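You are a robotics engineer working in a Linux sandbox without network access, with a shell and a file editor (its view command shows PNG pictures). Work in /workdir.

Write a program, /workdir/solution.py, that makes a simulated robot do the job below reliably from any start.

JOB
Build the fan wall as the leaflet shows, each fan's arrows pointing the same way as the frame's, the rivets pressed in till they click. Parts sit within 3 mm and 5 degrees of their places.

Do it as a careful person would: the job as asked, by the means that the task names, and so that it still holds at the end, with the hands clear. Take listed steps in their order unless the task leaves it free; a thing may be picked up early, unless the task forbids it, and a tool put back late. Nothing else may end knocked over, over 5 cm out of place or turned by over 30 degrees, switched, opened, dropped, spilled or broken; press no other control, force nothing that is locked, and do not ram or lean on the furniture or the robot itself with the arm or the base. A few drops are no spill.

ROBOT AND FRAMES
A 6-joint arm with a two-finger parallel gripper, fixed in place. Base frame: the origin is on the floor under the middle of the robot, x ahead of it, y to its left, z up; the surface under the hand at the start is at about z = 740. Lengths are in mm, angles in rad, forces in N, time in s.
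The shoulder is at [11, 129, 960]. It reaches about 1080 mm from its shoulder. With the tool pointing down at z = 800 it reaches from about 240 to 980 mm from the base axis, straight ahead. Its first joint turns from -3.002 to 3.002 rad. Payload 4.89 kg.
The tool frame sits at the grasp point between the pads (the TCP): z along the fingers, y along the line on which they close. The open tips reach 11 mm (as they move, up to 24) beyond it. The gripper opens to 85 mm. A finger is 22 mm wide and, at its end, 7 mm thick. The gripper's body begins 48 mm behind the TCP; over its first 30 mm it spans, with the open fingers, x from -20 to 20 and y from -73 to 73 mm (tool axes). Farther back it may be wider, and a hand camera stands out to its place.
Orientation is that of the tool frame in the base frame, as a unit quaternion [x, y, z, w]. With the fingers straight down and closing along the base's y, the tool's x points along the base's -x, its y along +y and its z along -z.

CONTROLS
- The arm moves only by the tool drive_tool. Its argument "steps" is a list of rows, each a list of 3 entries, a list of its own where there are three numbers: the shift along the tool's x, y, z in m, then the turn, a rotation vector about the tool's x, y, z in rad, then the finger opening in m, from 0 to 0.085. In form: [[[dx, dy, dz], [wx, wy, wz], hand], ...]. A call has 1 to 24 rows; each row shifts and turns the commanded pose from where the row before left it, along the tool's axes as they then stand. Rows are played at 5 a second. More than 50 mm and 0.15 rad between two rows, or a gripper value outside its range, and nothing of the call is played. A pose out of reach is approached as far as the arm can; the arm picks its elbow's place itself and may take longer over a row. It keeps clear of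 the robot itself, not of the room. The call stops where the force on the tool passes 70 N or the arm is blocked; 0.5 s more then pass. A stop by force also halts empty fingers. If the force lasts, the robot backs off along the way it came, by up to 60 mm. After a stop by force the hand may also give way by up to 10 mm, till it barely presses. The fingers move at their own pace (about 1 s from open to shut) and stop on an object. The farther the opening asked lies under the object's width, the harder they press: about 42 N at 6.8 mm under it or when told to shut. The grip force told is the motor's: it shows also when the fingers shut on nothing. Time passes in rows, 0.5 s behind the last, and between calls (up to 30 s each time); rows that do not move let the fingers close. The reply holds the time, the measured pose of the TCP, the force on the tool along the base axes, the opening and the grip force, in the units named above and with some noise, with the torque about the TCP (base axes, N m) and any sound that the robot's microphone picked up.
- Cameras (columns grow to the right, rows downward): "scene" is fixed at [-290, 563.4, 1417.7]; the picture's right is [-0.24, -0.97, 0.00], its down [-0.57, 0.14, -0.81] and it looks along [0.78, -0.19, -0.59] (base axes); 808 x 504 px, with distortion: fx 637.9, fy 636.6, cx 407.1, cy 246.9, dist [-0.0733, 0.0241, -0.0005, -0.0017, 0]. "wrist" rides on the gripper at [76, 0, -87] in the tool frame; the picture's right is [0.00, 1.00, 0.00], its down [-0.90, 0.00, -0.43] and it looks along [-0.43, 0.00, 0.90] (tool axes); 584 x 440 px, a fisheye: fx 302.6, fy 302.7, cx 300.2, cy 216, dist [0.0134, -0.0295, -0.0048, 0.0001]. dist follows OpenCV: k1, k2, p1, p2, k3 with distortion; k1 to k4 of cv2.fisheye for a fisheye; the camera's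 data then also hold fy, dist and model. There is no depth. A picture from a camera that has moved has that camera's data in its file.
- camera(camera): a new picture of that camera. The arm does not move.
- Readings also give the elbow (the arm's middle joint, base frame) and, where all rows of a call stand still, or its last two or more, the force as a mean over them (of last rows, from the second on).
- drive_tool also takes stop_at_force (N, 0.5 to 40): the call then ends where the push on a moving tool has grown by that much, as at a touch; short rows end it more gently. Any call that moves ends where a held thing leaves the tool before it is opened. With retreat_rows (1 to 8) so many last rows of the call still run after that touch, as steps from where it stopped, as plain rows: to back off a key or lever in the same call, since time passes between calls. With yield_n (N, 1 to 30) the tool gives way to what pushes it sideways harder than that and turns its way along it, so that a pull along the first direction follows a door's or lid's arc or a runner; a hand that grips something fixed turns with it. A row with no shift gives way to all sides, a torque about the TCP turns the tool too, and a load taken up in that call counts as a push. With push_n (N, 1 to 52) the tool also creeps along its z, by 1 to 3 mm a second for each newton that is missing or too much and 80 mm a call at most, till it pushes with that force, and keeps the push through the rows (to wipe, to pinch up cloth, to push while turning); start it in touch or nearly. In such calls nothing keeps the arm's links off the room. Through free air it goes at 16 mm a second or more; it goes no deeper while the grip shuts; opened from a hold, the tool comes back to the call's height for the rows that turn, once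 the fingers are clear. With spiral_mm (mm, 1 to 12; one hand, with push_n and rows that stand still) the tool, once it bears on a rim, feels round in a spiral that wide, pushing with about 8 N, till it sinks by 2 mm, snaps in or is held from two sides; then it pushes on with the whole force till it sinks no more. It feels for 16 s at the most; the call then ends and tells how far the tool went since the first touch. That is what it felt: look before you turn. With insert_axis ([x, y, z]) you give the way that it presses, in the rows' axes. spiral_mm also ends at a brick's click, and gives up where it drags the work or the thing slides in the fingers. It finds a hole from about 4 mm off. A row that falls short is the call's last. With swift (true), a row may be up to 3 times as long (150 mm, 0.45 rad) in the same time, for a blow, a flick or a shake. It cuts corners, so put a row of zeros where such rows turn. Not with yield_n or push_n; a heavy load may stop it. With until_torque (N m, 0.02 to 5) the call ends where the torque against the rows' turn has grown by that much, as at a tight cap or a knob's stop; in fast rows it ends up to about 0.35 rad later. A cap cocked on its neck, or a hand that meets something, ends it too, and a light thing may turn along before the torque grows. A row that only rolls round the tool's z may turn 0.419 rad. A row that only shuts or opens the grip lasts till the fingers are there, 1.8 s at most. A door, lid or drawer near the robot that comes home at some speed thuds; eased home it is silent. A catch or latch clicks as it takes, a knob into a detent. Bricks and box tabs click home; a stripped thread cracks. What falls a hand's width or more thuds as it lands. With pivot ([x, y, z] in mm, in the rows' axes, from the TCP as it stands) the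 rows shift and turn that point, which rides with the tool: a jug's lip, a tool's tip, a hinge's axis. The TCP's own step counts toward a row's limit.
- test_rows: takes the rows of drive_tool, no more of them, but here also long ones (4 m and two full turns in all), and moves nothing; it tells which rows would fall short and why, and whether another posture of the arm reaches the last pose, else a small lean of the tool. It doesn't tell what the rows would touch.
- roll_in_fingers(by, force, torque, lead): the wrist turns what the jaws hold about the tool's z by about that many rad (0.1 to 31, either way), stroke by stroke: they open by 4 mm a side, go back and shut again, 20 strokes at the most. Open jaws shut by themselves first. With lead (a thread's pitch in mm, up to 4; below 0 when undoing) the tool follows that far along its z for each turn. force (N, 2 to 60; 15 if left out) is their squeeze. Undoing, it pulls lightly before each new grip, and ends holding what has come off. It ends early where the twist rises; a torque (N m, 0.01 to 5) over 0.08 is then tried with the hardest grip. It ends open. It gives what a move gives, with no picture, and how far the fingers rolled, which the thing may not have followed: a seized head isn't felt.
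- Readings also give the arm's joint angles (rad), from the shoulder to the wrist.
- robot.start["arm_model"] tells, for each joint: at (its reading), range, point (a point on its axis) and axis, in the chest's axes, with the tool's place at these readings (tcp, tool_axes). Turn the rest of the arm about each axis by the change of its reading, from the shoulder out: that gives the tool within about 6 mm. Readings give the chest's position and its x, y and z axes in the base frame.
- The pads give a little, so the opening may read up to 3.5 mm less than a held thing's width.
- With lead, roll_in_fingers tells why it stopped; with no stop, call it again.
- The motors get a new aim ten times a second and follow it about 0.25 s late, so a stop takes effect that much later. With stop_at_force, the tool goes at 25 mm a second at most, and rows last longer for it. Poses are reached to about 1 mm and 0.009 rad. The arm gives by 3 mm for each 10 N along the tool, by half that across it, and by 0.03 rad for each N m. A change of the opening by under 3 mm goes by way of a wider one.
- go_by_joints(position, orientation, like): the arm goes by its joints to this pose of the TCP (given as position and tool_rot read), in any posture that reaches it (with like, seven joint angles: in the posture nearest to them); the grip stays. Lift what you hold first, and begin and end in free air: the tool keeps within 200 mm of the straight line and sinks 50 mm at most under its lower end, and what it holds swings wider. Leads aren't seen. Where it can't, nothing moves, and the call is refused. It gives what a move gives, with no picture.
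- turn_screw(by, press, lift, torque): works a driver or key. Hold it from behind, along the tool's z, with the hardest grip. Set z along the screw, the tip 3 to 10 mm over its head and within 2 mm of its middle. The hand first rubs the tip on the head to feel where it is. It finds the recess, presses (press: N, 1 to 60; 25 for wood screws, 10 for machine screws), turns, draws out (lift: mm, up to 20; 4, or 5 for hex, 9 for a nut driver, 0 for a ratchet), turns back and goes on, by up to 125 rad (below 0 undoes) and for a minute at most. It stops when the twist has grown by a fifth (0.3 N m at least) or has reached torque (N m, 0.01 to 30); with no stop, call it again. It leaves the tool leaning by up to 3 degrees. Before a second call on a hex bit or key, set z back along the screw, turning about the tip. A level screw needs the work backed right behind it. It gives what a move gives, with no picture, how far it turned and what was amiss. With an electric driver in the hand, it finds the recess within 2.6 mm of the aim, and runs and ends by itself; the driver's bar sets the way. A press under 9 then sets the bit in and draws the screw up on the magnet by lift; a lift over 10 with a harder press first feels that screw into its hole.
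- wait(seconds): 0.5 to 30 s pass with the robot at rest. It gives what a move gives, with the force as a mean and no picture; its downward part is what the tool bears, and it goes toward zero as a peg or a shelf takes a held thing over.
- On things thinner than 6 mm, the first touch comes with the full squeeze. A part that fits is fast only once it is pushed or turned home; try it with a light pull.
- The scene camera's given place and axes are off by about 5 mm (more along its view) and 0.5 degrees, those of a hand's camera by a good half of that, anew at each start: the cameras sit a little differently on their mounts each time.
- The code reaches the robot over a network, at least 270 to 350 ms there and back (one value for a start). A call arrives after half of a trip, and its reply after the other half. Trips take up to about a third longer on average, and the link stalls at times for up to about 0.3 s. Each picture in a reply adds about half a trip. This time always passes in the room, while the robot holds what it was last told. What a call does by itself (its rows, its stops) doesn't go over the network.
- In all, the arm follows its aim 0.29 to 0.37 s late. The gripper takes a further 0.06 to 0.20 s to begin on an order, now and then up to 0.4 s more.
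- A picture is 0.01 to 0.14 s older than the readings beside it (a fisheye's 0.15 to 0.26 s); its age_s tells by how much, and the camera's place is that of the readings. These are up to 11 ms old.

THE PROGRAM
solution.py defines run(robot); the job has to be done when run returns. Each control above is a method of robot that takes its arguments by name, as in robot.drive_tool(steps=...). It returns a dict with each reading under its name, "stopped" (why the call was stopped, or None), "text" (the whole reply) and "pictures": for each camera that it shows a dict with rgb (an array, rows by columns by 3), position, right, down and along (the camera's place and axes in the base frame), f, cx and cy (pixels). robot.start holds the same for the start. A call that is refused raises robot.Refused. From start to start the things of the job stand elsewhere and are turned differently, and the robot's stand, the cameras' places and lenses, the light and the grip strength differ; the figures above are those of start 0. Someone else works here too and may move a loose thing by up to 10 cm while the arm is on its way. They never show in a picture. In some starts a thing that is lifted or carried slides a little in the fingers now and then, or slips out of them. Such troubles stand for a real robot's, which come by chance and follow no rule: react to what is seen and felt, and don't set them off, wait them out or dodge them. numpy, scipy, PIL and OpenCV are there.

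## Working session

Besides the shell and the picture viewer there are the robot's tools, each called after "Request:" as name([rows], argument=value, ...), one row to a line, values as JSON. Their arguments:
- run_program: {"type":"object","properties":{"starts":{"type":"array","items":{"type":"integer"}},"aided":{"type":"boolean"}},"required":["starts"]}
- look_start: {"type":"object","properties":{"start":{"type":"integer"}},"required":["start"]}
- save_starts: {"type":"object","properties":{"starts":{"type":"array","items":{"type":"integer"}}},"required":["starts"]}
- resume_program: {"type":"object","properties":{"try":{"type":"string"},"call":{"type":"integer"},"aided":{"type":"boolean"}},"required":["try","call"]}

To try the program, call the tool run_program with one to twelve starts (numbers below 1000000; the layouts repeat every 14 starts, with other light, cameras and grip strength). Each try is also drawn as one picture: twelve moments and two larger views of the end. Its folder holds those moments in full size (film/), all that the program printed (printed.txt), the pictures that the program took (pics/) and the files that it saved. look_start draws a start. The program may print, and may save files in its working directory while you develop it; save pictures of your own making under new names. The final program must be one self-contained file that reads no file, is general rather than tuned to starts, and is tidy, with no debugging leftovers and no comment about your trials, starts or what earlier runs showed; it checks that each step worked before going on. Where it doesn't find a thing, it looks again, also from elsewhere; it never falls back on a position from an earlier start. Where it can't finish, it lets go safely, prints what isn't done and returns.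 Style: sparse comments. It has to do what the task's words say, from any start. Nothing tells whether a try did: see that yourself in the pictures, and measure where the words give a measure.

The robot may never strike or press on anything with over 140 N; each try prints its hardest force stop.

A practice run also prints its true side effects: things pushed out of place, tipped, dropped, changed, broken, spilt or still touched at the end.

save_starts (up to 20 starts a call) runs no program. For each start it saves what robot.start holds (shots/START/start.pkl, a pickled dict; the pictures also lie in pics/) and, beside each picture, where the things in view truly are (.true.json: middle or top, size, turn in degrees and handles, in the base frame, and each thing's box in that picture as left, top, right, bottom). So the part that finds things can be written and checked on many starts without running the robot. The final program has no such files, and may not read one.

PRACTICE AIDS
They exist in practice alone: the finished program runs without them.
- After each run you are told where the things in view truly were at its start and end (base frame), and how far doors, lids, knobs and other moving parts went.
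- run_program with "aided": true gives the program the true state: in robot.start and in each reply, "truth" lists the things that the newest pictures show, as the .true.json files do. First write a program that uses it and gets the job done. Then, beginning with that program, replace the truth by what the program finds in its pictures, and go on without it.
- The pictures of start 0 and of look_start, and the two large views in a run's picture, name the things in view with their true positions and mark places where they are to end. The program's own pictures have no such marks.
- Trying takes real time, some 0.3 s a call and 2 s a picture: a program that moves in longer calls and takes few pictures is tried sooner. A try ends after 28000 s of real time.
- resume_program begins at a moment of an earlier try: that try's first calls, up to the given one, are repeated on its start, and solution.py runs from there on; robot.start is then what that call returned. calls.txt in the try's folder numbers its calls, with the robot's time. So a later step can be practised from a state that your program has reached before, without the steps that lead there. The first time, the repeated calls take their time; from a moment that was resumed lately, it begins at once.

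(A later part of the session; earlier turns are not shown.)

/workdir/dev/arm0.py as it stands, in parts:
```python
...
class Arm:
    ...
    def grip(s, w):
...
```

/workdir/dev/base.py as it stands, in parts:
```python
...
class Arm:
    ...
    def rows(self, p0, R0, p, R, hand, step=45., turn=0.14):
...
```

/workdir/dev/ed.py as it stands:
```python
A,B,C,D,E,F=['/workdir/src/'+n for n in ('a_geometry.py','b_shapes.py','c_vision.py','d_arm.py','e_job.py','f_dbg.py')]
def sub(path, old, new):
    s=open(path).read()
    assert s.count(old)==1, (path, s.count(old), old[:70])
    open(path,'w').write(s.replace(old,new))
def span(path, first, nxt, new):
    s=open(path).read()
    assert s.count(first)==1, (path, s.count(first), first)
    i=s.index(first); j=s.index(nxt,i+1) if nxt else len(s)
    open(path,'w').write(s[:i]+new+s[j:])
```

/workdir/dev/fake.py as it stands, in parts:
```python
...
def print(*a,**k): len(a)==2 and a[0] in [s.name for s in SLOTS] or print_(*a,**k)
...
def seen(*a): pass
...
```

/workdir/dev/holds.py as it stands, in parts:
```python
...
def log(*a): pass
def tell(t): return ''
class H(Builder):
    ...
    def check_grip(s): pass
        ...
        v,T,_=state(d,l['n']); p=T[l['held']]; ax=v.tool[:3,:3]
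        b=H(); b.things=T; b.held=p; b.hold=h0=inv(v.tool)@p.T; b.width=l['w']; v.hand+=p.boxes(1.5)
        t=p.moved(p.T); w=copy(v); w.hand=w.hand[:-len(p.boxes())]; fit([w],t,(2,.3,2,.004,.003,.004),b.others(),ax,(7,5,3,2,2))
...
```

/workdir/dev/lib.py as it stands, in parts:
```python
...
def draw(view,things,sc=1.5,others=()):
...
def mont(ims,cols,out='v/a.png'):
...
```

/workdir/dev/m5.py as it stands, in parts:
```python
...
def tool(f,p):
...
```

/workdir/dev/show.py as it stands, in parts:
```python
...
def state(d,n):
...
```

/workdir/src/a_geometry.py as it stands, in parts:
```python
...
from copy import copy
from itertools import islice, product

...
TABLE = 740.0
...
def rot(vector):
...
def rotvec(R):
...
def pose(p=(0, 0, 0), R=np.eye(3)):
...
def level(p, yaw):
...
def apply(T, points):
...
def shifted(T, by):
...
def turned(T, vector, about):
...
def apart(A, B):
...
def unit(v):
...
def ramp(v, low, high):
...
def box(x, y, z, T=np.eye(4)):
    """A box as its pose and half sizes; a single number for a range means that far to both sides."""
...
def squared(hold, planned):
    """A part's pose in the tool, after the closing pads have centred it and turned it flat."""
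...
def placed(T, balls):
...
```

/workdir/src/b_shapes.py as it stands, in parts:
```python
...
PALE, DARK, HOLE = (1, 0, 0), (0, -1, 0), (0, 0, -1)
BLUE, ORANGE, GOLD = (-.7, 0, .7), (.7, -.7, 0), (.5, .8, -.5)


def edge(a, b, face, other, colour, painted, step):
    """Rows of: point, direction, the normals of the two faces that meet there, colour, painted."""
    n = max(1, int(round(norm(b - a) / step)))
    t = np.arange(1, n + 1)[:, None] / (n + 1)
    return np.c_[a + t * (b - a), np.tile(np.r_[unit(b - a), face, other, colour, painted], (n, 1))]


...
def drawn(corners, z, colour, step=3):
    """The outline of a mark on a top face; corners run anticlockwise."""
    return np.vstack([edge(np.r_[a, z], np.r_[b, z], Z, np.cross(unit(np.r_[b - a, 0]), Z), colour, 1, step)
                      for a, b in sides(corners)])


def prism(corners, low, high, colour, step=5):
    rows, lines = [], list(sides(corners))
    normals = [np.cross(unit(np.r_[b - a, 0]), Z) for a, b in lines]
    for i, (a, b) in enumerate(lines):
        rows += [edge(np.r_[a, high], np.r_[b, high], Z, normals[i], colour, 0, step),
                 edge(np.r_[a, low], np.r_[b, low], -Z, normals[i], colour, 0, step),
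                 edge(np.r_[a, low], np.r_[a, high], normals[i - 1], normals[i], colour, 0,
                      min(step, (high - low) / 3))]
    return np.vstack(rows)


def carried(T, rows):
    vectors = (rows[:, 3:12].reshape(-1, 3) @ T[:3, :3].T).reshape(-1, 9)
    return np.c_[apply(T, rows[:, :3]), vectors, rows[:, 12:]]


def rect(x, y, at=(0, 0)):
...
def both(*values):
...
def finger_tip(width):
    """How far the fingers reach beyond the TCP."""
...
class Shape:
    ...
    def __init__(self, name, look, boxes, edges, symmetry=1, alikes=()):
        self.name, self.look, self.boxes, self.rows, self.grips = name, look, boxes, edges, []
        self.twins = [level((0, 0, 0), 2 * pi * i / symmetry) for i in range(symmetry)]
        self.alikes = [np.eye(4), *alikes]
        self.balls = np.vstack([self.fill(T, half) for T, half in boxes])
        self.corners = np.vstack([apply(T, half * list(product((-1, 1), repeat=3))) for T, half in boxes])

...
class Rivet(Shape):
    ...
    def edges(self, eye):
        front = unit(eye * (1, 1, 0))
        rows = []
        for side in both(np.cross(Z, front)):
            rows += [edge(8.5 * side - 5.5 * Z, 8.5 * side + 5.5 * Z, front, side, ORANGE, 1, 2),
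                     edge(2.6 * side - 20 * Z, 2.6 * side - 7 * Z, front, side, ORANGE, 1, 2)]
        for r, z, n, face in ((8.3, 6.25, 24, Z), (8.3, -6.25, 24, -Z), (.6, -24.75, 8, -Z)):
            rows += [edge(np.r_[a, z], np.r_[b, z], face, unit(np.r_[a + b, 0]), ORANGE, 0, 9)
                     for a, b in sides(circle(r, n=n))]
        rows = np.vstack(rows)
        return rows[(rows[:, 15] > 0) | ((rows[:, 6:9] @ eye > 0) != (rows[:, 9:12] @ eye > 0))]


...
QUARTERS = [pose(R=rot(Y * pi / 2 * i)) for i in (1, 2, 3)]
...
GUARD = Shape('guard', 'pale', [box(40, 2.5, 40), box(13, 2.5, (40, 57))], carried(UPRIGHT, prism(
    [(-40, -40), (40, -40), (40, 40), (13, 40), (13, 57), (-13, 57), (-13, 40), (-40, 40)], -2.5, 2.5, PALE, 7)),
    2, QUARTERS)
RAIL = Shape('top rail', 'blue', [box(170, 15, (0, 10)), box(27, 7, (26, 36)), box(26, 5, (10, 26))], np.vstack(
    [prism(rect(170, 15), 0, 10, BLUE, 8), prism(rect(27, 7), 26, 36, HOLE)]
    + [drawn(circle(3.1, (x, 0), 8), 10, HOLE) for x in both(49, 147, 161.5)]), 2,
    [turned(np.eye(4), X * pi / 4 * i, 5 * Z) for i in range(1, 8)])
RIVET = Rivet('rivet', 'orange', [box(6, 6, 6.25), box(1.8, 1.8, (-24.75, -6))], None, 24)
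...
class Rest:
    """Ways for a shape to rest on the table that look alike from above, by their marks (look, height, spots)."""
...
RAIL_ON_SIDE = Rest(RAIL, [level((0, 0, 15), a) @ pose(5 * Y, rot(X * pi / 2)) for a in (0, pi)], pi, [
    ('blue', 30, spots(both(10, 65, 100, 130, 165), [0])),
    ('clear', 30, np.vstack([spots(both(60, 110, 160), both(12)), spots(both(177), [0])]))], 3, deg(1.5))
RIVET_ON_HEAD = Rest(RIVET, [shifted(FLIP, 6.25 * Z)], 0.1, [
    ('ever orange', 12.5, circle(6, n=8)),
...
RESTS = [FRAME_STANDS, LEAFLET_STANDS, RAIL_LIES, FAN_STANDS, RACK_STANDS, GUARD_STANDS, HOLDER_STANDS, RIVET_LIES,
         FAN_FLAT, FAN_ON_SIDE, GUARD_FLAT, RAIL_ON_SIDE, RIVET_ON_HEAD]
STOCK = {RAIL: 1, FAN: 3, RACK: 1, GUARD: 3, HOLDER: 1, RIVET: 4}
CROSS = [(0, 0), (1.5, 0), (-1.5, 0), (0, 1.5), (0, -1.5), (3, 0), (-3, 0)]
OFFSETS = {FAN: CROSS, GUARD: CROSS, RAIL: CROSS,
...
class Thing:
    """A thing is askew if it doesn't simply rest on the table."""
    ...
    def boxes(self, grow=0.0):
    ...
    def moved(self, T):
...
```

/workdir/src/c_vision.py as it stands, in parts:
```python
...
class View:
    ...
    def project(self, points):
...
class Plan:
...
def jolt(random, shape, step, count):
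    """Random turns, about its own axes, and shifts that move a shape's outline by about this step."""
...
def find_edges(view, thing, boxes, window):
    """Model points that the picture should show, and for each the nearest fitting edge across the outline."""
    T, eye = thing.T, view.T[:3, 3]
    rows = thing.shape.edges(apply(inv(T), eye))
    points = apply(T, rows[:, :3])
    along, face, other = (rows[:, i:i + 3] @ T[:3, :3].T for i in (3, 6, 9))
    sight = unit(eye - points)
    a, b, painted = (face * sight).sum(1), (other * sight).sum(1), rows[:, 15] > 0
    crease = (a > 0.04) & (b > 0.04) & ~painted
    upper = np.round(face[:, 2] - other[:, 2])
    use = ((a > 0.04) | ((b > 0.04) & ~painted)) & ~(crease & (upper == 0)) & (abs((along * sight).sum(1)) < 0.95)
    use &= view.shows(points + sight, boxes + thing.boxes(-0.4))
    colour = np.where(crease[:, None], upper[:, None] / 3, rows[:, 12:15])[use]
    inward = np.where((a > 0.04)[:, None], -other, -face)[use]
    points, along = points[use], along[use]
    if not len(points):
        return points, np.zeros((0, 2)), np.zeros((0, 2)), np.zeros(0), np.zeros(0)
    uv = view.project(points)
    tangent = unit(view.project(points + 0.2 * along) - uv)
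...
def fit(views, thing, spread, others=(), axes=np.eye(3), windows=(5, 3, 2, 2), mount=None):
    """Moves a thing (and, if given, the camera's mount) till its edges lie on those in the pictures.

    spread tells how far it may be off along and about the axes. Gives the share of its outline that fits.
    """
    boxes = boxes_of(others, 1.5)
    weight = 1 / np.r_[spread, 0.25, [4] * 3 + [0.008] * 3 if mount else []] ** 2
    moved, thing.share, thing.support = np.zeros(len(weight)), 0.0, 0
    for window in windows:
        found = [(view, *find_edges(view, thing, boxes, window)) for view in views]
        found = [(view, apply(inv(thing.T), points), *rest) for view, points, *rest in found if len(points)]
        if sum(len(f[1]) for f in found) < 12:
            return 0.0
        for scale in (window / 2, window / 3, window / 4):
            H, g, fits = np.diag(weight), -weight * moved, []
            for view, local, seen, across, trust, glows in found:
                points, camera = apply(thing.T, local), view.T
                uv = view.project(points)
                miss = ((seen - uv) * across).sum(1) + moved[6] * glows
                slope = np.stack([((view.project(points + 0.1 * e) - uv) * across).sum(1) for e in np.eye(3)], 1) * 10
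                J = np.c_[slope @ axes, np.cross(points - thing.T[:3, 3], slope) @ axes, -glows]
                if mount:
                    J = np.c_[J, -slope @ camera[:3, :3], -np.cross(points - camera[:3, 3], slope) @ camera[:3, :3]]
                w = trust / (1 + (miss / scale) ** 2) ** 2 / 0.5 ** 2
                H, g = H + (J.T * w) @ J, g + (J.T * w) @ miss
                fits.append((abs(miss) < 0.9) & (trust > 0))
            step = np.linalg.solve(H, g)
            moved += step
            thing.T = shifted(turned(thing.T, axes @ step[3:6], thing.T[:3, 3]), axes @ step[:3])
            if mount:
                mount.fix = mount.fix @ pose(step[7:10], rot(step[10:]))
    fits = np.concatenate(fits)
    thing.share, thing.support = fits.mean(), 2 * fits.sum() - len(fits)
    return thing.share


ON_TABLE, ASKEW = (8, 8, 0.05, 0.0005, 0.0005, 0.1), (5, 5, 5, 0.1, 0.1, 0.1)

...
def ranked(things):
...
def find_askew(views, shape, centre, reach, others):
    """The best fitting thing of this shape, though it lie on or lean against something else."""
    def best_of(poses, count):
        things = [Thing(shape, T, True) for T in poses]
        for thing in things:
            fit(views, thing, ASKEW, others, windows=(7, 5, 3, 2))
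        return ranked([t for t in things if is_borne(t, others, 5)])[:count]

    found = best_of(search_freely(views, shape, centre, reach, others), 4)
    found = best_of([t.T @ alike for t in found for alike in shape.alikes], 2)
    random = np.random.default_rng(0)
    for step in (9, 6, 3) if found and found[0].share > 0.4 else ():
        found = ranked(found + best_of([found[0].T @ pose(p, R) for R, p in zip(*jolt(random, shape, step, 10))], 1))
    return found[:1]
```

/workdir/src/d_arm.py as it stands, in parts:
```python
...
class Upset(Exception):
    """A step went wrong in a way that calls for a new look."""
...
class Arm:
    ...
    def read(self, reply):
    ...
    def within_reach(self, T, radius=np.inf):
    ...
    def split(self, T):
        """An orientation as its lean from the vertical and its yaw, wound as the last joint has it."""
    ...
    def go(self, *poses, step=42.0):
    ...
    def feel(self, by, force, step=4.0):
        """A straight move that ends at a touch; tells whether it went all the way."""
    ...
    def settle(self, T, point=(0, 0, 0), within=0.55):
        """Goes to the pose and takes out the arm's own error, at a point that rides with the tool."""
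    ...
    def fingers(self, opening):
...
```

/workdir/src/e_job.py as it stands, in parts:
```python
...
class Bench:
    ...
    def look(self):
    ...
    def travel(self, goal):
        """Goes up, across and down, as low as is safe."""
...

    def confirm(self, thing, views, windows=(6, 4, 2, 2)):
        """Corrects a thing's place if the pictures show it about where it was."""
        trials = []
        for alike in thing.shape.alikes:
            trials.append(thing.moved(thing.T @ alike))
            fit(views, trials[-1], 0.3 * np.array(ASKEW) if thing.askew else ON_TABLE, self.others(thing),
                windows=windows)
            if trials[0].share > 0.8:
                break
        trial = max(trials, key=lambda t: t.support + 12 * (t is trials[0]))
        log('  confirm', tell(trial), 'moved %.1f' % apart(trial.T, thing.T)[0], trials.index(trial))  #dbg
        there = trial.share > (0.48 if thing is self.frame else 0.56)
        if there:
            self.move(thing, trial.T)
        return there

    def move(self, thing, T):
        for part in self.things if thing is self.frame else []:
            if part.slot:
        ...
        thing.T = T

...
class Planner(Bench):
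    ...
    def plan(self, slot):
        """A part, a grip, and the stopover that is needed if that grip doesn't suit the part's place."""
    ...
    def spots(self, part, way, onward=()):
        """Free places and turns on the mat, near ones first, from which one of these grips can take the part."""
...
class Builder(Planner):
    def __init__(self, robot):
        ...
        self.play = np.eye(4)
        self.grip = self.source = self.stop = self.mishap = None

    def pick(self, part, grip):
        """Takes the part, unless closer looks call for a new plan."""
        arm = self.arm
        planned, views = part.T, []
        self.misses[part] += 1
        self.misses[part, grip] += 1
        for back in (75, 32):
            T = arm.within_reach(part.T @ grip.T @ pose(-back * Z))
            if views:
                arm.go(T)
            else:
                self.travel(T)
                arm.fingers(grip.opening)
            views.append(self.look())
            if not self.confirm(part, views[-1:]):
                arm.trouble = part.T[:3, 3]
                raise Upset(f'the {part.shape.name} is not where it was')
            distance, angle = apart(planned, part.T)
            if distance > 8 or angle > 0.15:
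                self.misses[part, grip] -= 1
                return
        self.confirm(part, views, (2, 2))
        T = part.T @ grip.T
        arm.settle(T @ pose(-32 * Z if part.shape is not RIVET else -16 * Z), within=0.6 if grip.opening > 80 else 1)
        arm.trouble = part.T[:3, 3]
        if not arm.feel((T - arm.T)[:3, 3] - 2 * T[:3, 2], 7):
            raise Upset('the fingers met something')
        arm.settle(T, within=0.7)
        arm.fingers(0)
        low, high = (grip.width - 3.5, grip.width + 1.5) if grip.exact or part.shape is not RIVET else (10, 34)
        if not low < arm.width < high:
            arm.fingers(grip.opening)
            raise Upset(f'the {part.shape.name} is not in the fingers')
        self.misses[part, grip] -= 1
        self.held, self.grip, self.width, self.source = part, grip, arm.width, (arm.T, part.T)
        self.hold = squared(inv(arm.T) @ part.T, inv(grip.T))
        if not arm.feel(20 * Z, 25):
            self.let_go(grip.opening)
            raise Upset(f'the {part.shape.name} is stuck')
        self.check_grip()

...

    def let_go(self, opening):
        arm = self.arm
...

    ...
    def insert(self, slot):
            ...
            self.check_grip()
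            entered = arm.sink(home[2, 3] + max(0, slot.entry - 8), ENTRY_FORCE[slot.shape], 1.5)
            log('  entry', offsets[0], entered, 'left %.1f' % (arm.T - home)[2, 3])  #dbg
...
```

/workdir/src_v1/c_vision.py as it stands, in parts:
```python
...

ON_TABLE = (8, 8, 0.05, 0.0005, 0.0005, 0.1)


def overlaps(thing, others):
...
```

View /workdir/v/a.png

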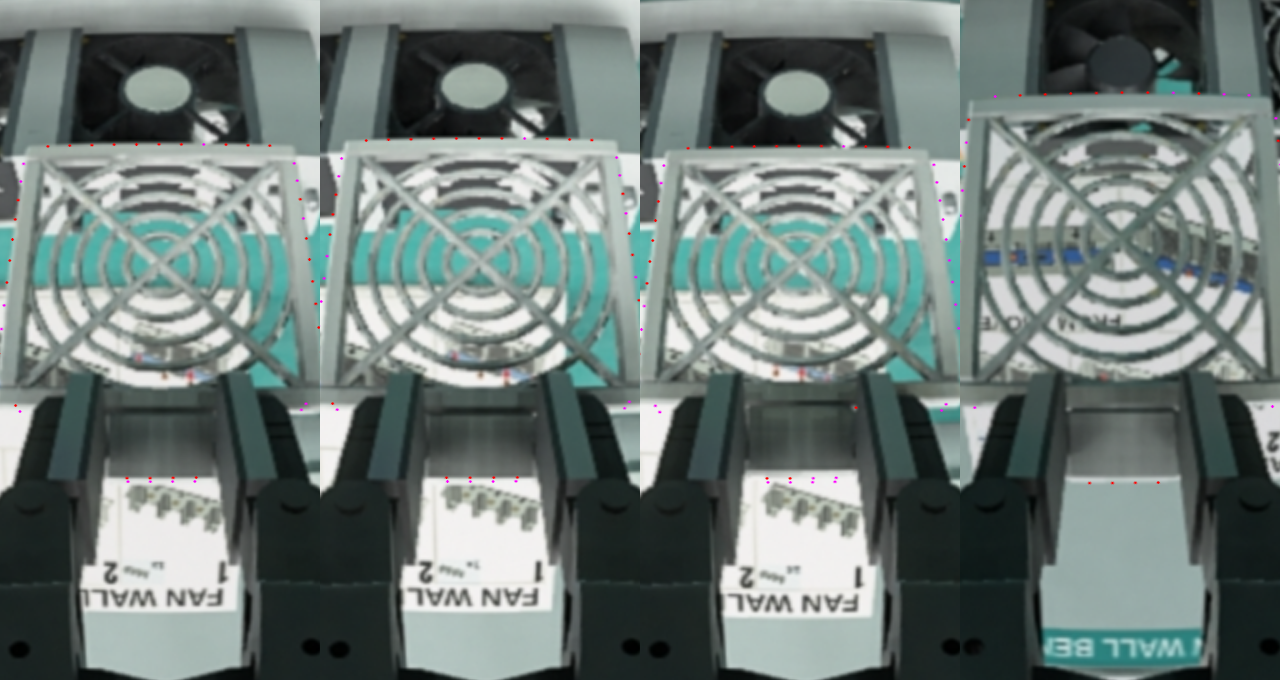

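```bash
cd /workdir; cp -r src src_v2; cat > /tmp/e1.py <<'EOF'
exec(open('/workdir/dev/ed.py').read())
# shapes
sub(B,'''                 edge(np.r_[a, low], np.r_[b, low], -Z, normals[i], colour, 0, step),
                 edge(np.r_[a, low], np.r_[a, high], normals[i - 1], normals[i], colour, 0,
                      min(step, (high - low) / 3))]
''','''                 edge(np.r_[a, low], np.r_[b, low], -Z, normals[i], colour, 0, step)]
        if np.cross(normals[i - 1], normals[i])[2] > 0:
            rows.append(edge(np.r_[a, low], np.r_[a, high], normals[i - 1], normals[i], colour, 0,
                             min(step, (high - low) / 3)))
''')
sub(B,'''    2, QUARTERS)
''','''    2, QUARTERS)
GUARD.rows[GUARD.rows[:, 2] * abs(GUARD.rows[:, 4]) > 56, 12:15] = DARK  # the tab's top lies in the fingers' shadow
''')
sub(B,'''RIVET_ON_HEAD = Rest(''','''RAIL_LEANS = Rest(RAIL, [level((0, 0, 0), a) @ pose((0, 0, 17.3), rot(X * deg(107.1))) for a in (0, pi)], pi, [
    ('blue', 30, spots(both(10, 65, 100, 130, 165), [0])),
    ('clear', 30, np.vstack([spots(both(60, 110, 160), both(15)), spots(both(177), [0])]))], 3, deg(1.5))
RIVET_ON_HEAD = Rest(''')
sub(B,"GUARD_FLAT, RAIL_ON_SIDE, RIVET_ON_HEAD]","GUARD_FLAT, RAIL_ON_SIDE, RAIL_LEANS, RIVET_ON_HEAD]")
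span(B,"CROSS = [","ENTRY_FORCE",'''# Where to feel for an opening: along the pads, where the hold is less certain, and across them.
PECKS = [(x, 0) for x in (0, *both(1.4, 2.8, 4.2, 5.6))] + [(x, y) for x in (0, *both(2)) for y in both(1.5)]
''')
# vision
sub(C,"H, g, fits = np.diag(weight), -weight * moved, []","H, g, fits, tells = np.diag(weight), -weight * moved, [], []")
sub(C,'''                fits.append((abs(miss) < 0.9) & (trust > 0))
''','''                fits.append((abs(miss) < 0.9) & (trust > 0))
                tells.append(np.minimum(1, norm(J[:, :3] / weight[:3], axis=1) / max(spread[:3])))
''')
sub(C,'''    fits = np.concatenate(fits)
    thing.share, thing.support = fits.mean(), 2 * fits.sum() - len(fits)
''','''    fits, tells = np.concatenate(fits), np.concatenate(tells)
    thing.share, thing.support = fits @ tells / tells.sum(), (2 * fits - 1) @ tells
''')
sub(C,'''    spread tells how far it may be off along and about the axes. Gives the share of its outline that fits.
''','''    spread tells how far it may be off along and about the axes. Gives the share of its outline that fits,
    of which each point counts as far as it tells about the thing's place.
''')
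sub(C,'''        found = ranked(found + best_of([found[0].T @ pose(p, R) for R, p in zip(*jolt(random, shape, step, 10))], 1))
    return found[:1]
''','''        found = ranked(found + best_of([found[0].T @ pose(p, R) for R, p in zip(*jolt(random, shape, step, 10))], 1))
    return [laid_down(views, thing, others) for thing in found[:1]]


def laid_down(views, thing, others):
    """The thing as resting on the table, if that fits the pictures about as well."""
    ways = [way @ twin for rest in RESTS if rest.shape is thing.shape for way in rest.ways
            for twin in thing.shape.twins]
    way = max(ways, key=lambda T: T[2, :3] @ thing.T[2, :3])
    if norm(way[2, :3] - thing.T[2, :3]) > 0.2 or abs(TABLE + way[2, 3] - thing.T[2, 3]) > 4:
        return thing
    flat = turned(thing.T, np.cross(thing.T[:3, :3] @ way[2, :3], Z), thing.T[:3, 3])
    flat = Thing(thing.shape, shifted(flat, Z * (TABLE + way[2, 3] - flat[2, 3])))
    fit(views, flat, ON_TABLE, others)
    return flat if flat.support > 0.85 * thing.support else thing
''')
# job
span(E,"    def confirm(self, thing, views","    def move(self",'''    def confirm(self, thing, views, windows=(6, 4, 2, 2)):
        """Corrects a thing's place if the pictures show it about where it was."""
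        def attempt(alike):
            trial = thing.moved(thing.T @ alike)
            fit(views, trial, NEARLY_THERE if thing.askew else ON_TABLE, self.others(thing), windows=windows)
            return trial

        best = first = attempt(np.eye(4))
        if first.share < 0.68:
            rivals = [t for t in map(attempt, thing.shape.alikes) if t.share > max(0.7, first.share + 0.15)]
            best = max(rivals + [first], key=lambda t: t.support + 15 * (t is first))
        log('  confirm', tell(best), 'moved %.1f' % apart(best.T, thing.T)[0], '' if best is first else 'ALIKE')  #dbg
        there = best.share > (0.48 if thing is self.frame else 0.56)
        if there:
            self.move(thing, best.T)
        return there

''')
sub(B,"self.alikes = [np.eye(4), *alikes]","self.alikes = alikes")
sub(C,"found = best_of([t.T @ alike for t in found for alike in shape.alikes], 2)","found = best_of([t.T @ alike for t in found for alike in (np.eye(4), *shape.alikes)], 2)")
sub(C,"ON_TABLE, ASKEW = (8, 8, 0.05, 0.0005, 0.0005, 0.1), (5, 5, 5, 0.1, 0.1, 0.1)","ON_TABLE = (8, 8, 0.05, 0.0005, 0.0005, 0.1)\nASKEW = (5, 5, 5, 0.1, 0.1, 0.1)\nNEARLY_THERE = (1.5, 1.5, 0.2, 0.006, 0.006, 0.03)")
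span(E,"    def pick(self, part, grip):","    def let_go(",'''    def pick(self, part, grip):
        """Takes the part, unless closer looks call for a new plan."""
        arm = self.arm
        planned, views = part.T, []
        self.misses[part] += 1
        self.misses[part, grip] += 1
        for back in (75, 32):
            T = arm.within_reach(part.T @ grip.T @ pose(-back * Z))
            if views:
                arm.go(T)
            else:
                self.travel(T)
                arm.fingers(grip.opening)
            views.append(self.look())
            if not self.confirm(part, views[-1:]) or not self.confirm(part, views, (2, 2)):
                self.lose(part, 'is not where it was')
            distance, angle = apart(planned, part.T)
            if distance > 8 or angle > 0.15:
                self.misses[part, grip] -= 1
                return
        T = part.T @ grip.T
        arm.settle(T @ pose(-32 * Z if part.shape is not RIVET else -16 * Z), within=0.6 if grip.opening > 80 else 1)
        arm.trouble = part.T[:3, 3]
        if not arm.feel((T - arm.T)[:3, 3] - 2 * T[:3, 2], 7):
            raise Upset('the fingers met something')
        arm.settle(T, within=0.7)
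        arm.fingers(0)
        log('  grasp', arm.width, grip.width)  #dbg
        low, high = (-3.5, 1.5) if grip.exact else (-0.6 * grip.width, 15) if part.shape is RIVET else (-6, 6)
        if not low < arm.width - grip.width < high:
            arm.fingers(grip.opening)
            raise Upset(f'the {part.shape.name} is not in the fingers')
        self.misses[part, grip] -= 1
        self.held, self.grip, self.width, self.source = part, grip, arm.width, (arm.T, part.T)
        self.hold = self.first_hold = squared(inv(arm.T) @ part.T, inv(grip.T))
        if not arm.feel(20 * Z, 25):
            self.let_go(grip.opening)
            raise Upset(f'the {part.shape.name} is stuck')
        self.check_grip()

    def lose(self, part, why):
        self.things.remove(part)
        self.arm.trouble = part.T[:3, 3]
        raise Upset(f'the {part.shape.name} {why}')

    def measure_hold(self, view):
        """Sees how the part sits in the fingers; tells whether it was seen.

        The picture tells small changes poorly, so the hold is taken to have changed only on good evidence.
        """
        self.check_grip()
        part, axes, others, tip = self.held, view.tool[:3, :3], self.others(), finger_tip(self.width)
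        view = copy(view)
        view.hand = view.hand[:-len(part.boxes())]

        def attempt(hold, turns):
            trial = part.moved(view.tool @ hold)
            fit([view], trial, (2, 0.3, 2, 0.004, 0.06 if turns else 0.003, 0.004), others, axes, (7, 5, 3, 2, 2))
            return trial

        def is_pinched(trial):
            x, _, z, r = placed(inv(view.tool) @ trial.T, part.shape.balls).T
            return ((abs(x) < 11 + r) & (z - r < tip - 1)).any()

        best = attempt(self.hold, False)
        slides = [pose((x, 0, z)) @ self.first_hold for x in (0, *both(4, 8, 12)) for z in range(-4, 29, 4)]
        turns = [turned(pose((0, 0, z)) @ self.first_hold, Y * a, Z * (tip - depth))
                 for a in (0, *both(*np.arange(0.08, 0.7, 0.08))) for z in (0, 4, 10) for depth in (3, 16)]
        for holds, free, margin in ((slides, False, 0.12), (turns, True, 0.18)):
            trials = [attempt(hold, free) for hold in holds if best.share < 0.75]
            trials = [t for t in trials if t.share > max(0.6, best.share + margin) and is_pinched(t)
                      and t.support > max(best.support, 12 * free)]
            best = max(trials, key=lambda t: t.support - 0.15 * apart(t.T, part.T)[0], default=best)
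        hold = inv(view.tool) @ best.T
        log('  hold', tell(best), 'shift', (hold - self.hold)[:3, 3], round(1000 * rotvec(hold[:3, :3] @ self.hold[:3, :3].T)[1]))  #dbg
        shift, turn = apart(hold, self.hold)
        if best.share > 0.45:
            gain = 1 if turn > 0.03 or part.shape is RIVET else ramp(shift, 0.5, 2.5)
            self.hold = pose(self.hold[:3, 3] + gain * (hold - self.hold)[:3, 3],
                             (hold if turn > 0.03 else self.hold)[:3, :3])
        return best.share > 0.45

''')
sub(E,"self.grip = self.source = self.stop = self.mishap = None","self.grip = self.first_hold = self.source = self.stop = self.mishap = None")
EOF
python /tmp/e1.py; sed -i 's/b.hold=h0=inv(v.tool)@p.T/b.hold=b.first_hold=h0=inv(v.tool)@p.T/' dev/holds.py; python dev/holds.py '014_*' '015_*' '013_*' | awk '{print}' > /tmp/h.txt; grep -c . /tmp/h.txt; grep guard /tmp/h.txt | grep -v "015_start1 \(4[6-9]\|5[0-9]\|6[89]\|7[0-4]\) " | cut -c1-120;  grep rail /tmp/h.txt
```

```text
135
013_start4 33 guard first 0.96 n 15 True [-0.7 -0.2  1. ] 0 | left [ 0.3 -0.7 -1.4] 0 0.2
013_start4 37 guard first 0.94 n 15 True [-0.3 -0.1  0.2] 0 | left [ 0.5 -0.4 -0.5] 0 0.2
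013_start4 41 guard first 0.21 n -23 False [0. 0. 0.] 0 | left [-1.5 -0.8  2.5] 5 0.3
014_start0 27 guard first 1.00 n 16 True [-0.2 -0.1  0.4] 0 | left [-0.2  0.6 -0.1] 0 0.2
014_start0 31 guard first 1.00 n 16 True [-0.6 -0.2  4.4] 0 | left [ 0.   0.9 -0.8] 0 0.2
014_start0 35 guard first 0.94 n 14 True [-0.3 -0.1  0.6] 0 | left [ 0.3  0.6 -0.2] 0 0.1
014_start1 30 guard first 0.81 n 10 True [-0.  -0.   0.2] 0 | left [-1.3  0.3  0.1] 0 0.1
014_start3 43 guard first 0.96 n 16 True [-0.5 -0.1  0.7] 0 | left [-0.6  0.8 -0.3] 0 0.2
014_start3 47 guard first 0.95 n 16 True [-0.4 -0.2  0.8] 0 | left [-0.1 -0.7 -0.9] 0 0.2
014_start5 27 guard first 0.99 n 17 True [-0.2  0.   0.4] 0 | left [-0.3 -0.3 -0.3] 0 0.1
014_start5 31 guard first 0.99 n 17 True [-0.1  0.   0.2] 0 | left [-0.5 -0.3 -0.4] 0 0.2
014_start5 35 guard first 1.00 n 17 True [-0.1  0.   0.3] 0 | left [-0.6 -1.  -0.3] 0 0.1
015_start0 33 guard first 1.00 n 16 True [-0.1 -0.   0.1] 0 | left [-0.1 -0.8 -0.4] 0 0.3
015_start0 37 guard first 1.00 n 16 True [-0.1 -0.   0.3] 0 | left [ 0.4  0.8 -0. ] 0 0.2
015_start0 63 guard first 0.57 n 2 True [-1.7  0.1  2. ] 0 | left [ 1.5  1.  -1.1] 90 90.1
015_start0 66 guard first 0.44 n -5 False [0. 0. 0.] 0 | left [ 1.   0.1 -0.8] 0 0.2
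015_start1 36 guard first 0.88 n 13 True [-0.2  0.   0.9] 0 | left [-0.9  0.9 -0.6] 0 0.2
015_start1 40 guard first 0.99 n 17 True [-0.4 -0.   0.8] 0 | left [ 0.6 -0.7 -0.9] 0 0.1
015_start1 44 guard first 0.99 n 17 True [-0.5 -0.   0.6] 0 | left [ 0.8 -0.9  0.1] 0 0.4
015_start1 45 guard first 0.19 n -10 False [0. 0. 0.] 0 | left [ 0.4 -0.4  5. ] 3 0.4
015_start1 66 guard first 0.65 n 15 True [ 0.  0. -0.] 0 | left [ 0.8  1.1 -2.2] 2 0.3
015_start1 67 guard first 0.72 n 22 True [ 0.  0. -0.] 0 | left [ 0.7  1.6 -2. ] 2 0.2
015_start1 75 guard first 0.59 n 9 True [0. 0. 0.] 0 | left [-0.6  0.7 -0.3] 3 0.4
015_start1 76 guard first 0.67 n 16 True [0. 0. 0.] 0 | left [-0.3  0.8 -0.9] 3 0.3
015_start1 77 guard first 0.70 n 20 True [0.1 0.1 0.3] 0 | left [-0.8 -0.6 -0.9] 94 90.0
015_start1 80 guard first 0.53 n 3 True [-0.3 -0.2  0.8] 0 | left [ 0.6  0.7 -0.3] 0 0.3
015_start3 36 guard first 0.61 n 3 True [-0.2 -0.1  0.9] 0 | left [-0.   0.3 -0.5] 0 0.3
015_start3 52 guard first 0.87 n 34 True [0. 0. 0.] 0 | left [-0.6 -0.2 -1.3] 91 90.0
015_start3 61 guard first 0.89 n 13 True [-0.7 -0.2  3.4] 0 | left [ 0.1  0.6 -0.6] 0 0.4
015_start3 65 guard first 0.51 n 1 True [-0.1 -0.   0.1] 0 | left [ 0.4  0.1 -0.4] 0 0.1
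015_start5 27 guard first 0.86 n 12 True [-0.  -0.   0.2] 0 | left [ 0.6  0.7 -0.3] 0 0.2
015_start5 31 guard first 0.99 n 17 True [-0.2 -0.   0.3] 0 | left [-0.9 -0.7 -0.7] 0 0.2
015_start5 35 guard first 0.98 n 16 True [-0.  -0.   0.1] 0 | left [-0.1  0.6 -0.4] 0 0.2
013_start4 50 top rail first 0.64 n 12 True [ 0.1 -0.2  1. ] 0 | left [ 1.3 -0.4 -1.5] 1 0.4
014_start0 39 top rail first 0.63 n 11 True [-0.1 -0.1  0.5] 0 | left [ 0.6  1.  -0.1] 0 0.2
014_start5 39 top rail first 0.63 n 10 True [ 0.  -0.   0.7] 0 | left [-0.7 -0.5 -0.6] 0 0.1
015_start0 73 top rail first 0.67 n 14 True [-0.2 -0.2  1. ] 0 | left [ 0.6 -1.1 -1.4] 0 0.1
015_start1 90 top rail first 0.62 n 10 True [-0.6 -0.1  2.2] 0 | left [-0.4  1.2 -2.6] 0 0.2
015_start5 39 top rail first 0.66 n 13 True [-0.2 -0.1  1.2] 0 | left [-0.3 -0.6 -1.3] 0 0.3
```

```bash
cd /workdir; cat > /tmp/z.py <<'EOF'
exec(open('/workdir/dev/show.py').read().split("\nif __name__")[0])
ims=[]
for d,n in (('015_start1',90),('014_start5',39),('015_start3',78),('015_start3',74),('015_start3',72),('015_start3',69)):
    v,T,l=state('runs/'+d,n)
    P=[t for t in T if t.shape is RAIL]
    if n in (74,69): P=[t for t in state('runs/'+d,78 if n==74 else 72)[1] if t.shape is RAIL]
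    p=P[0]
    c=v.project(apply(p.T,[(0,0,25)]))[0].astype(int); s=3
    im=draw(v,[p],s,[t for t in T if t is not p]); x,y=np.clip(c-(70,75),0,None); ims.append(im[y*s:(y+150)*s,x*s:(x+140)*s])
mont(ims,3)
EOF
python /tmp/z.py
```

```text
(no output)
```

View /workdir/v/a.png

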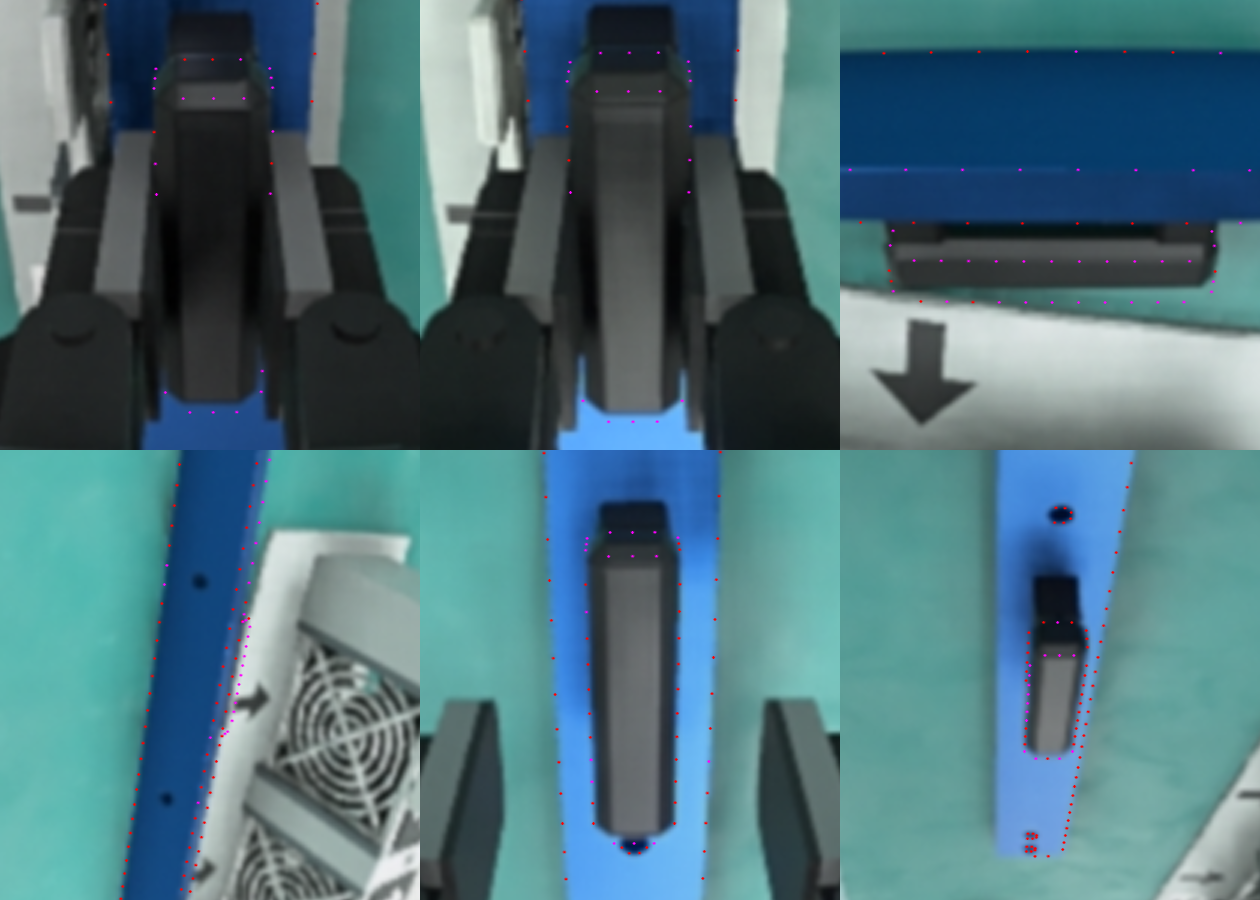

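```bash
cd /workdir; cat > /tmp/e1.py <<'EOF'
exec(open('/workdir/dev/ed.py').read())
sub(B,'''def edge(a, b, face, other, colour, painted, step):
    """Rows of: point, direction, the normals of the two faces that meet there, colour, painted."""
''','''def edge(a, b, face, other, colour, kind, step):
    """Rows of: point, direction, the normals of the two faces that meet there, colour, kind."""
''')
sub(B,"face, other, colour, painted], (n, 1))]","face, other, colour, kind], (n, 1))]")
sub(B,"(.7, -.7, 0), (.5, .8, -.5)\n","(.7, -.7, 0), (.5, .8, -.5)\n# A round edge shows only as part of an outline.\nROUND, SHARP, PAINTED = range(3)\n")
sub(B,"Z), colour, 1, step)","Z), colour, PAINTED, step)")
s=open(B).read().replace("colour, 0, step)","colour, SHARP, step)").replace("normals[i], colour, 0,\n","normals[i], colour, SHARP,\n").replace("ORANGE, 1, 2)","ORANGE, PAINTED, 2)").replace("ORANGE, 0, 9)","ORANGE, ROUND, 9)"); open(B,'w').write(s)
sub(B,'''        rows = np.vstack(rows)
        return rows[(rows[:, 15] > 0) | ((rows[:, 6:9] @ eye > 0) != (rows[:, 9:12] @ eye > 0))]
''','''        return np.vstack(rows)
''')
sub(B,'''def carried(T, rows):''','''def bevelled(half, bevel, colour):
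    rows = []
    for along, first, second in permutations((X, Y, Z)):
        for a, b in product(both(first), both(second)):
            middle, reach = half * (a + b) - bevel * b, (half - bevel) * along
            rows.append(edge(middle - reach, middle + reach, a, unit(a + b), colour, ROUND, 4))
    return np.vstack(rows)


def carried(T, rows):''')
sub(A,"import islice, product","import islice, permutations, product")
sub(B,'''[box(170, 15, (0, 10)), box(27, 7, (26, 36)), box(26, 5, (10, 26))], np.vstack(
    [prism(rect(170, 15), 0, 10, BLUE, 8), prism(rect(27, 7), 26, 36, HOLE)]
''','''[box(170, 15, (0, 10)), box(26, 6, (27, 35)), box(26, 5, (10, 27))], np.vstack(
    [prism(rect(170, 15), 0, 10, BLUE, 8), carried(pose(31 * Z), bevelled(np.array([27, 7, 5]), 2.6, HOLE))]
    + [edge(np.array([x, -5, 10]), np.array([x, 5, 10]), Z, X * np.sign(x), HOLE, PAINTED, 2) for x in both(27)]
''')
sub(C,'''    a, b, painted = (face * sight).sum(1), (other * sight).sum(1), rows[:, 15] > 0
''','''    a, b, painted = (face * sight).sum(1), (other * sight).sum(1), rows[:, 15] == PAINTED
''')
sub(C,"    upper = np.round(face[:, 2] - other[:, 2])\n","    upper = np.round(face[:, 2] - other[:, 2]) * (rows[:, 15] == SHARP)\n")
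EOF
python /tmp/e1.py;  python dev/holds.py '014_*' '015_*' '013_*' > /tmp/h.txt;  grep -E "rail|rivet" /tmp/h.txt | grep -v "015_start1 1[12][0-9]"; python /tmp/z.py
```

```text
013_start4 50 top rail first 0.78 n 23 True [-0. -0. -0.] 0 | left [ 1.4 -0.6 -0.5] 1 0.4
013_start4 55 rivet first 0.56 n 3 True [ 1.5 -0.3 -2.1] 0 | left [-1.5 -0.8  2. ] 0 0.4
013_start4 59 rivet first 0.56 n 3 True [-1.1 -0.4  0.5] 0 | left [-0.  -0.6 -0.3] 0 0.1
013_start4 79 rivet first 0.83 n 11 True [ 0.7 -0.1  1.4] 0 | left [ 0.7 -1.1 -0.2] 1 0.2
013_start4 92 rivet first 0.54 n 1 True [-1.  -0.1  0.5] 0 | left [ 0.6 -1.1 -0.4] 1 0.0
014_start0 39 top rail first 0.85 n 28 True [-0.1 -0.1 -0.3] 0 | left [0.5 0.9 0.7] 0 0.2
014_start5 39 top rail first 0.80 n 22 True [0. 0. 0.] 0 | left [-0.6 -0.6  0.1] 0 0.1
015_start0 73 top rail first 0.89 n 31 True [ 0.  -0.  -0.2] 0 | left [ 0.4 -1.2 -0.2] 0 0.1
015_start0 78 rivet first 0.60 n 5 True [-1.  -0.2  0.5] 0 | left [ 1.8 -0.3 -1.3] 0 0.1
015_start0 79 rivet first 0.61 n 5 True [ 0.2  0.1 -0.7] 0 | left [ 1.4 -1.  -0.8] 40 41.2
015_start0 80 rivet first 0.60 n 5 True [-0.2  0.1  0. ] 0 | left [ 1.8  0.3 -2. ] 2 0.2
015_start0 81 rivet first 0.59 n 4 True [-0.   0.2 -0.2] 0 | left [ 2.2  0.2 -2.1] 1 0.2
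015_start0 85 rivet first 0.29 n -9 False [0. 0. 0.] 0 | left [ 0.6 -0.2 -1.7] 0 0.3
015_start0 95 rivet first 0.37 n -6 False [0. 0. 0.] 0 | left [-0.9  0.4  2. ] 6 0.2
015_start0 96 rivet first 0.36 n -7 False [0. 0. 0.] 0 | left [-1.7  0.7  1.9] 6 0.2
015_start0 97 rivet first 0.36 n -7 False [0. 0. 0.] 0 | left [-1.3  1.   1.9] 6 0.1
015_start0 98 rivet first 0.36 n -7 False [0. 0. 0.] 0 | left [-1.8  0.5  1.7] 7 0.2
015_start0 111 rivet first 0.35 n -7 False [0. 0. 0.] 0 | left [0.3 0.2 0. ] 0 0.2
015_start1 90 top rail first 0.84 n 26 True [0. 0. 0.] 0 | left [-1.   1.1 -0.4] 0 0.2
015_start1 102 rivet first 0.56 n 3 True [-0.4 -0.1  0. ] 0 | left [ 0.3  0.5 -1.1] 0 0.1
015_start1 109 rivet first 0.57 n 3 True [-0.3 -0.2  0.5] 0 | left [ 0.3  1.2 -1.5] 0 0.1
015_start1 130 rivet first 0.47 n -1 True [-0.  -0.1 -0.3] 0 | left [ 0.8  0.8 -1.1] 1 0.4
015_start1 137 rivet first 0.57 n 3 True [ 0.6 -0.   1.2] 0 | left [ 0.7  0.1 -0.6] 0 0.1
015_start5 39 top rail first 0.80 n 23 True [0. 0. 0.] 0 | left [-0.5 -0.7 -0.1] 0 0.3
015_start5 44 rivet first 0.61 n 5 True [-0.4 -0.1  0.1] 0 | left [ 0.4 -0.2 -0.7] 0 0.2
015_start5 48 rivet first 0.49 n 0 True [-0.9 -0.1  0.4] 0 | left [ 0.8  0.1 -0.6] 1 0.2
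015_start5 52 rivet first 0.54 n 2 True [-1.  -0.2  0.3] 0 | left [ 1.2  0.2 -1.4] 0 0.1
015_start5 56 rivet first 0.48 n -1 True [-0.9  0.  -0.3] 0 | left [ 0.9  0.2 -0.8] 0 0.1
```

View /workdir/v/a.png

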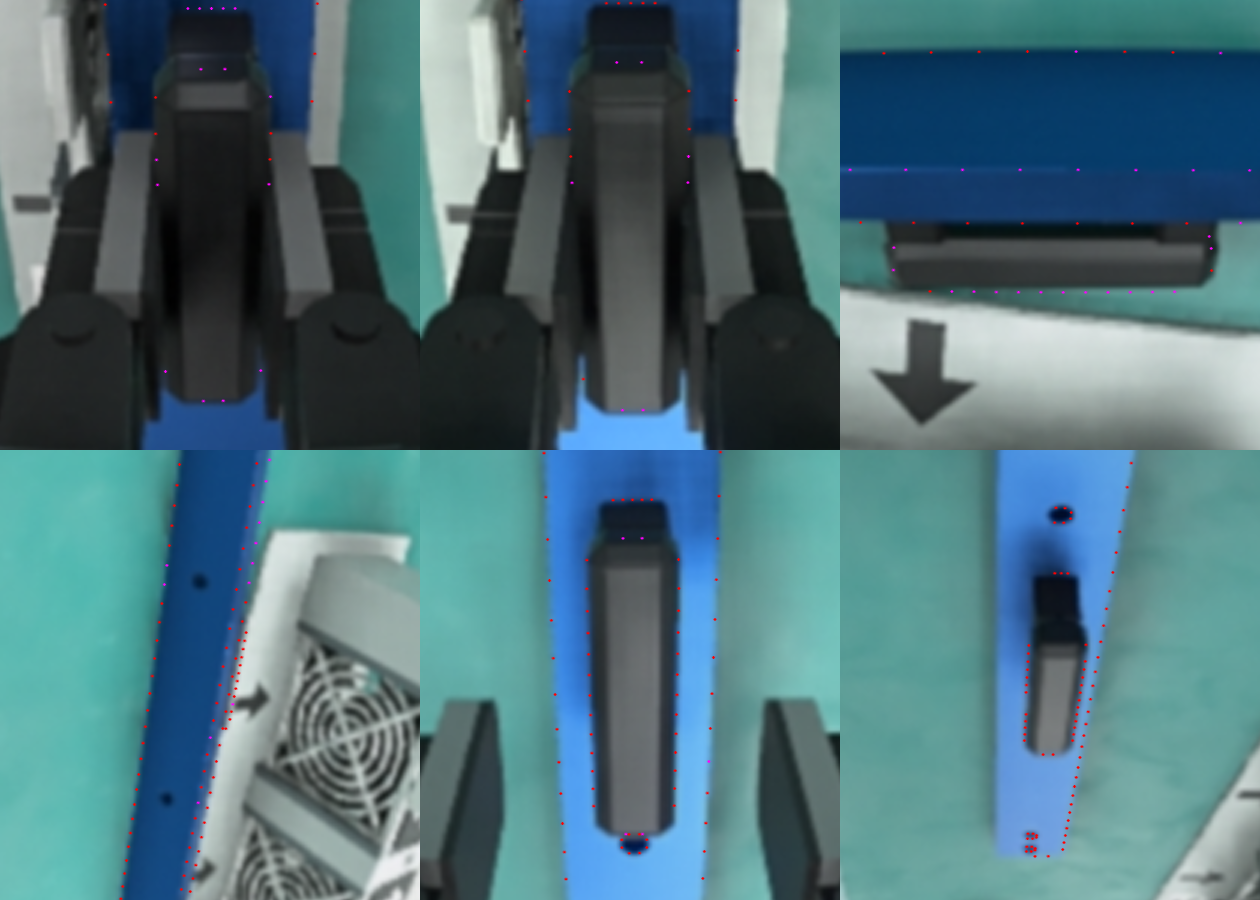

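```bash
cd /workdir; cat > /tmp/z.py <<'EOF'
exec(open('/workdir/dev/show.py').read().split("\nif __name__")[0])
ims=[]
for d,n in (('015_start1',102),('015_start5',48),('015_start0',85),('015_start0',111),('015_start1',116),('015_start0',78)):
    v,T,l=state('runs/'+d,n); p=T[l['held']]; O=[t for t in T if t is not p]
    fit([v],p,(2,.3,2,.004,.003,.004),O,v.tool[:3,:3],(7,5,3,2,2)); print(p.share)
    c=v.project(apply(p.T,[(0,0,-9)]))[0].astype(int); s=5
    im=draw(v,[p],s,O); x,y=np.clip(c-(40,50),0,None); ims.append(im[y*s:(y+100)*s,x*s:(x+80)*s])
mont(ims,3)
EOF
python /tmp/z.py
```

```text
0.564276183599281
0.49247539494026443
0.2941249038987591
0.349915336311646
0.48588448550551644
0.5987060519525084
```

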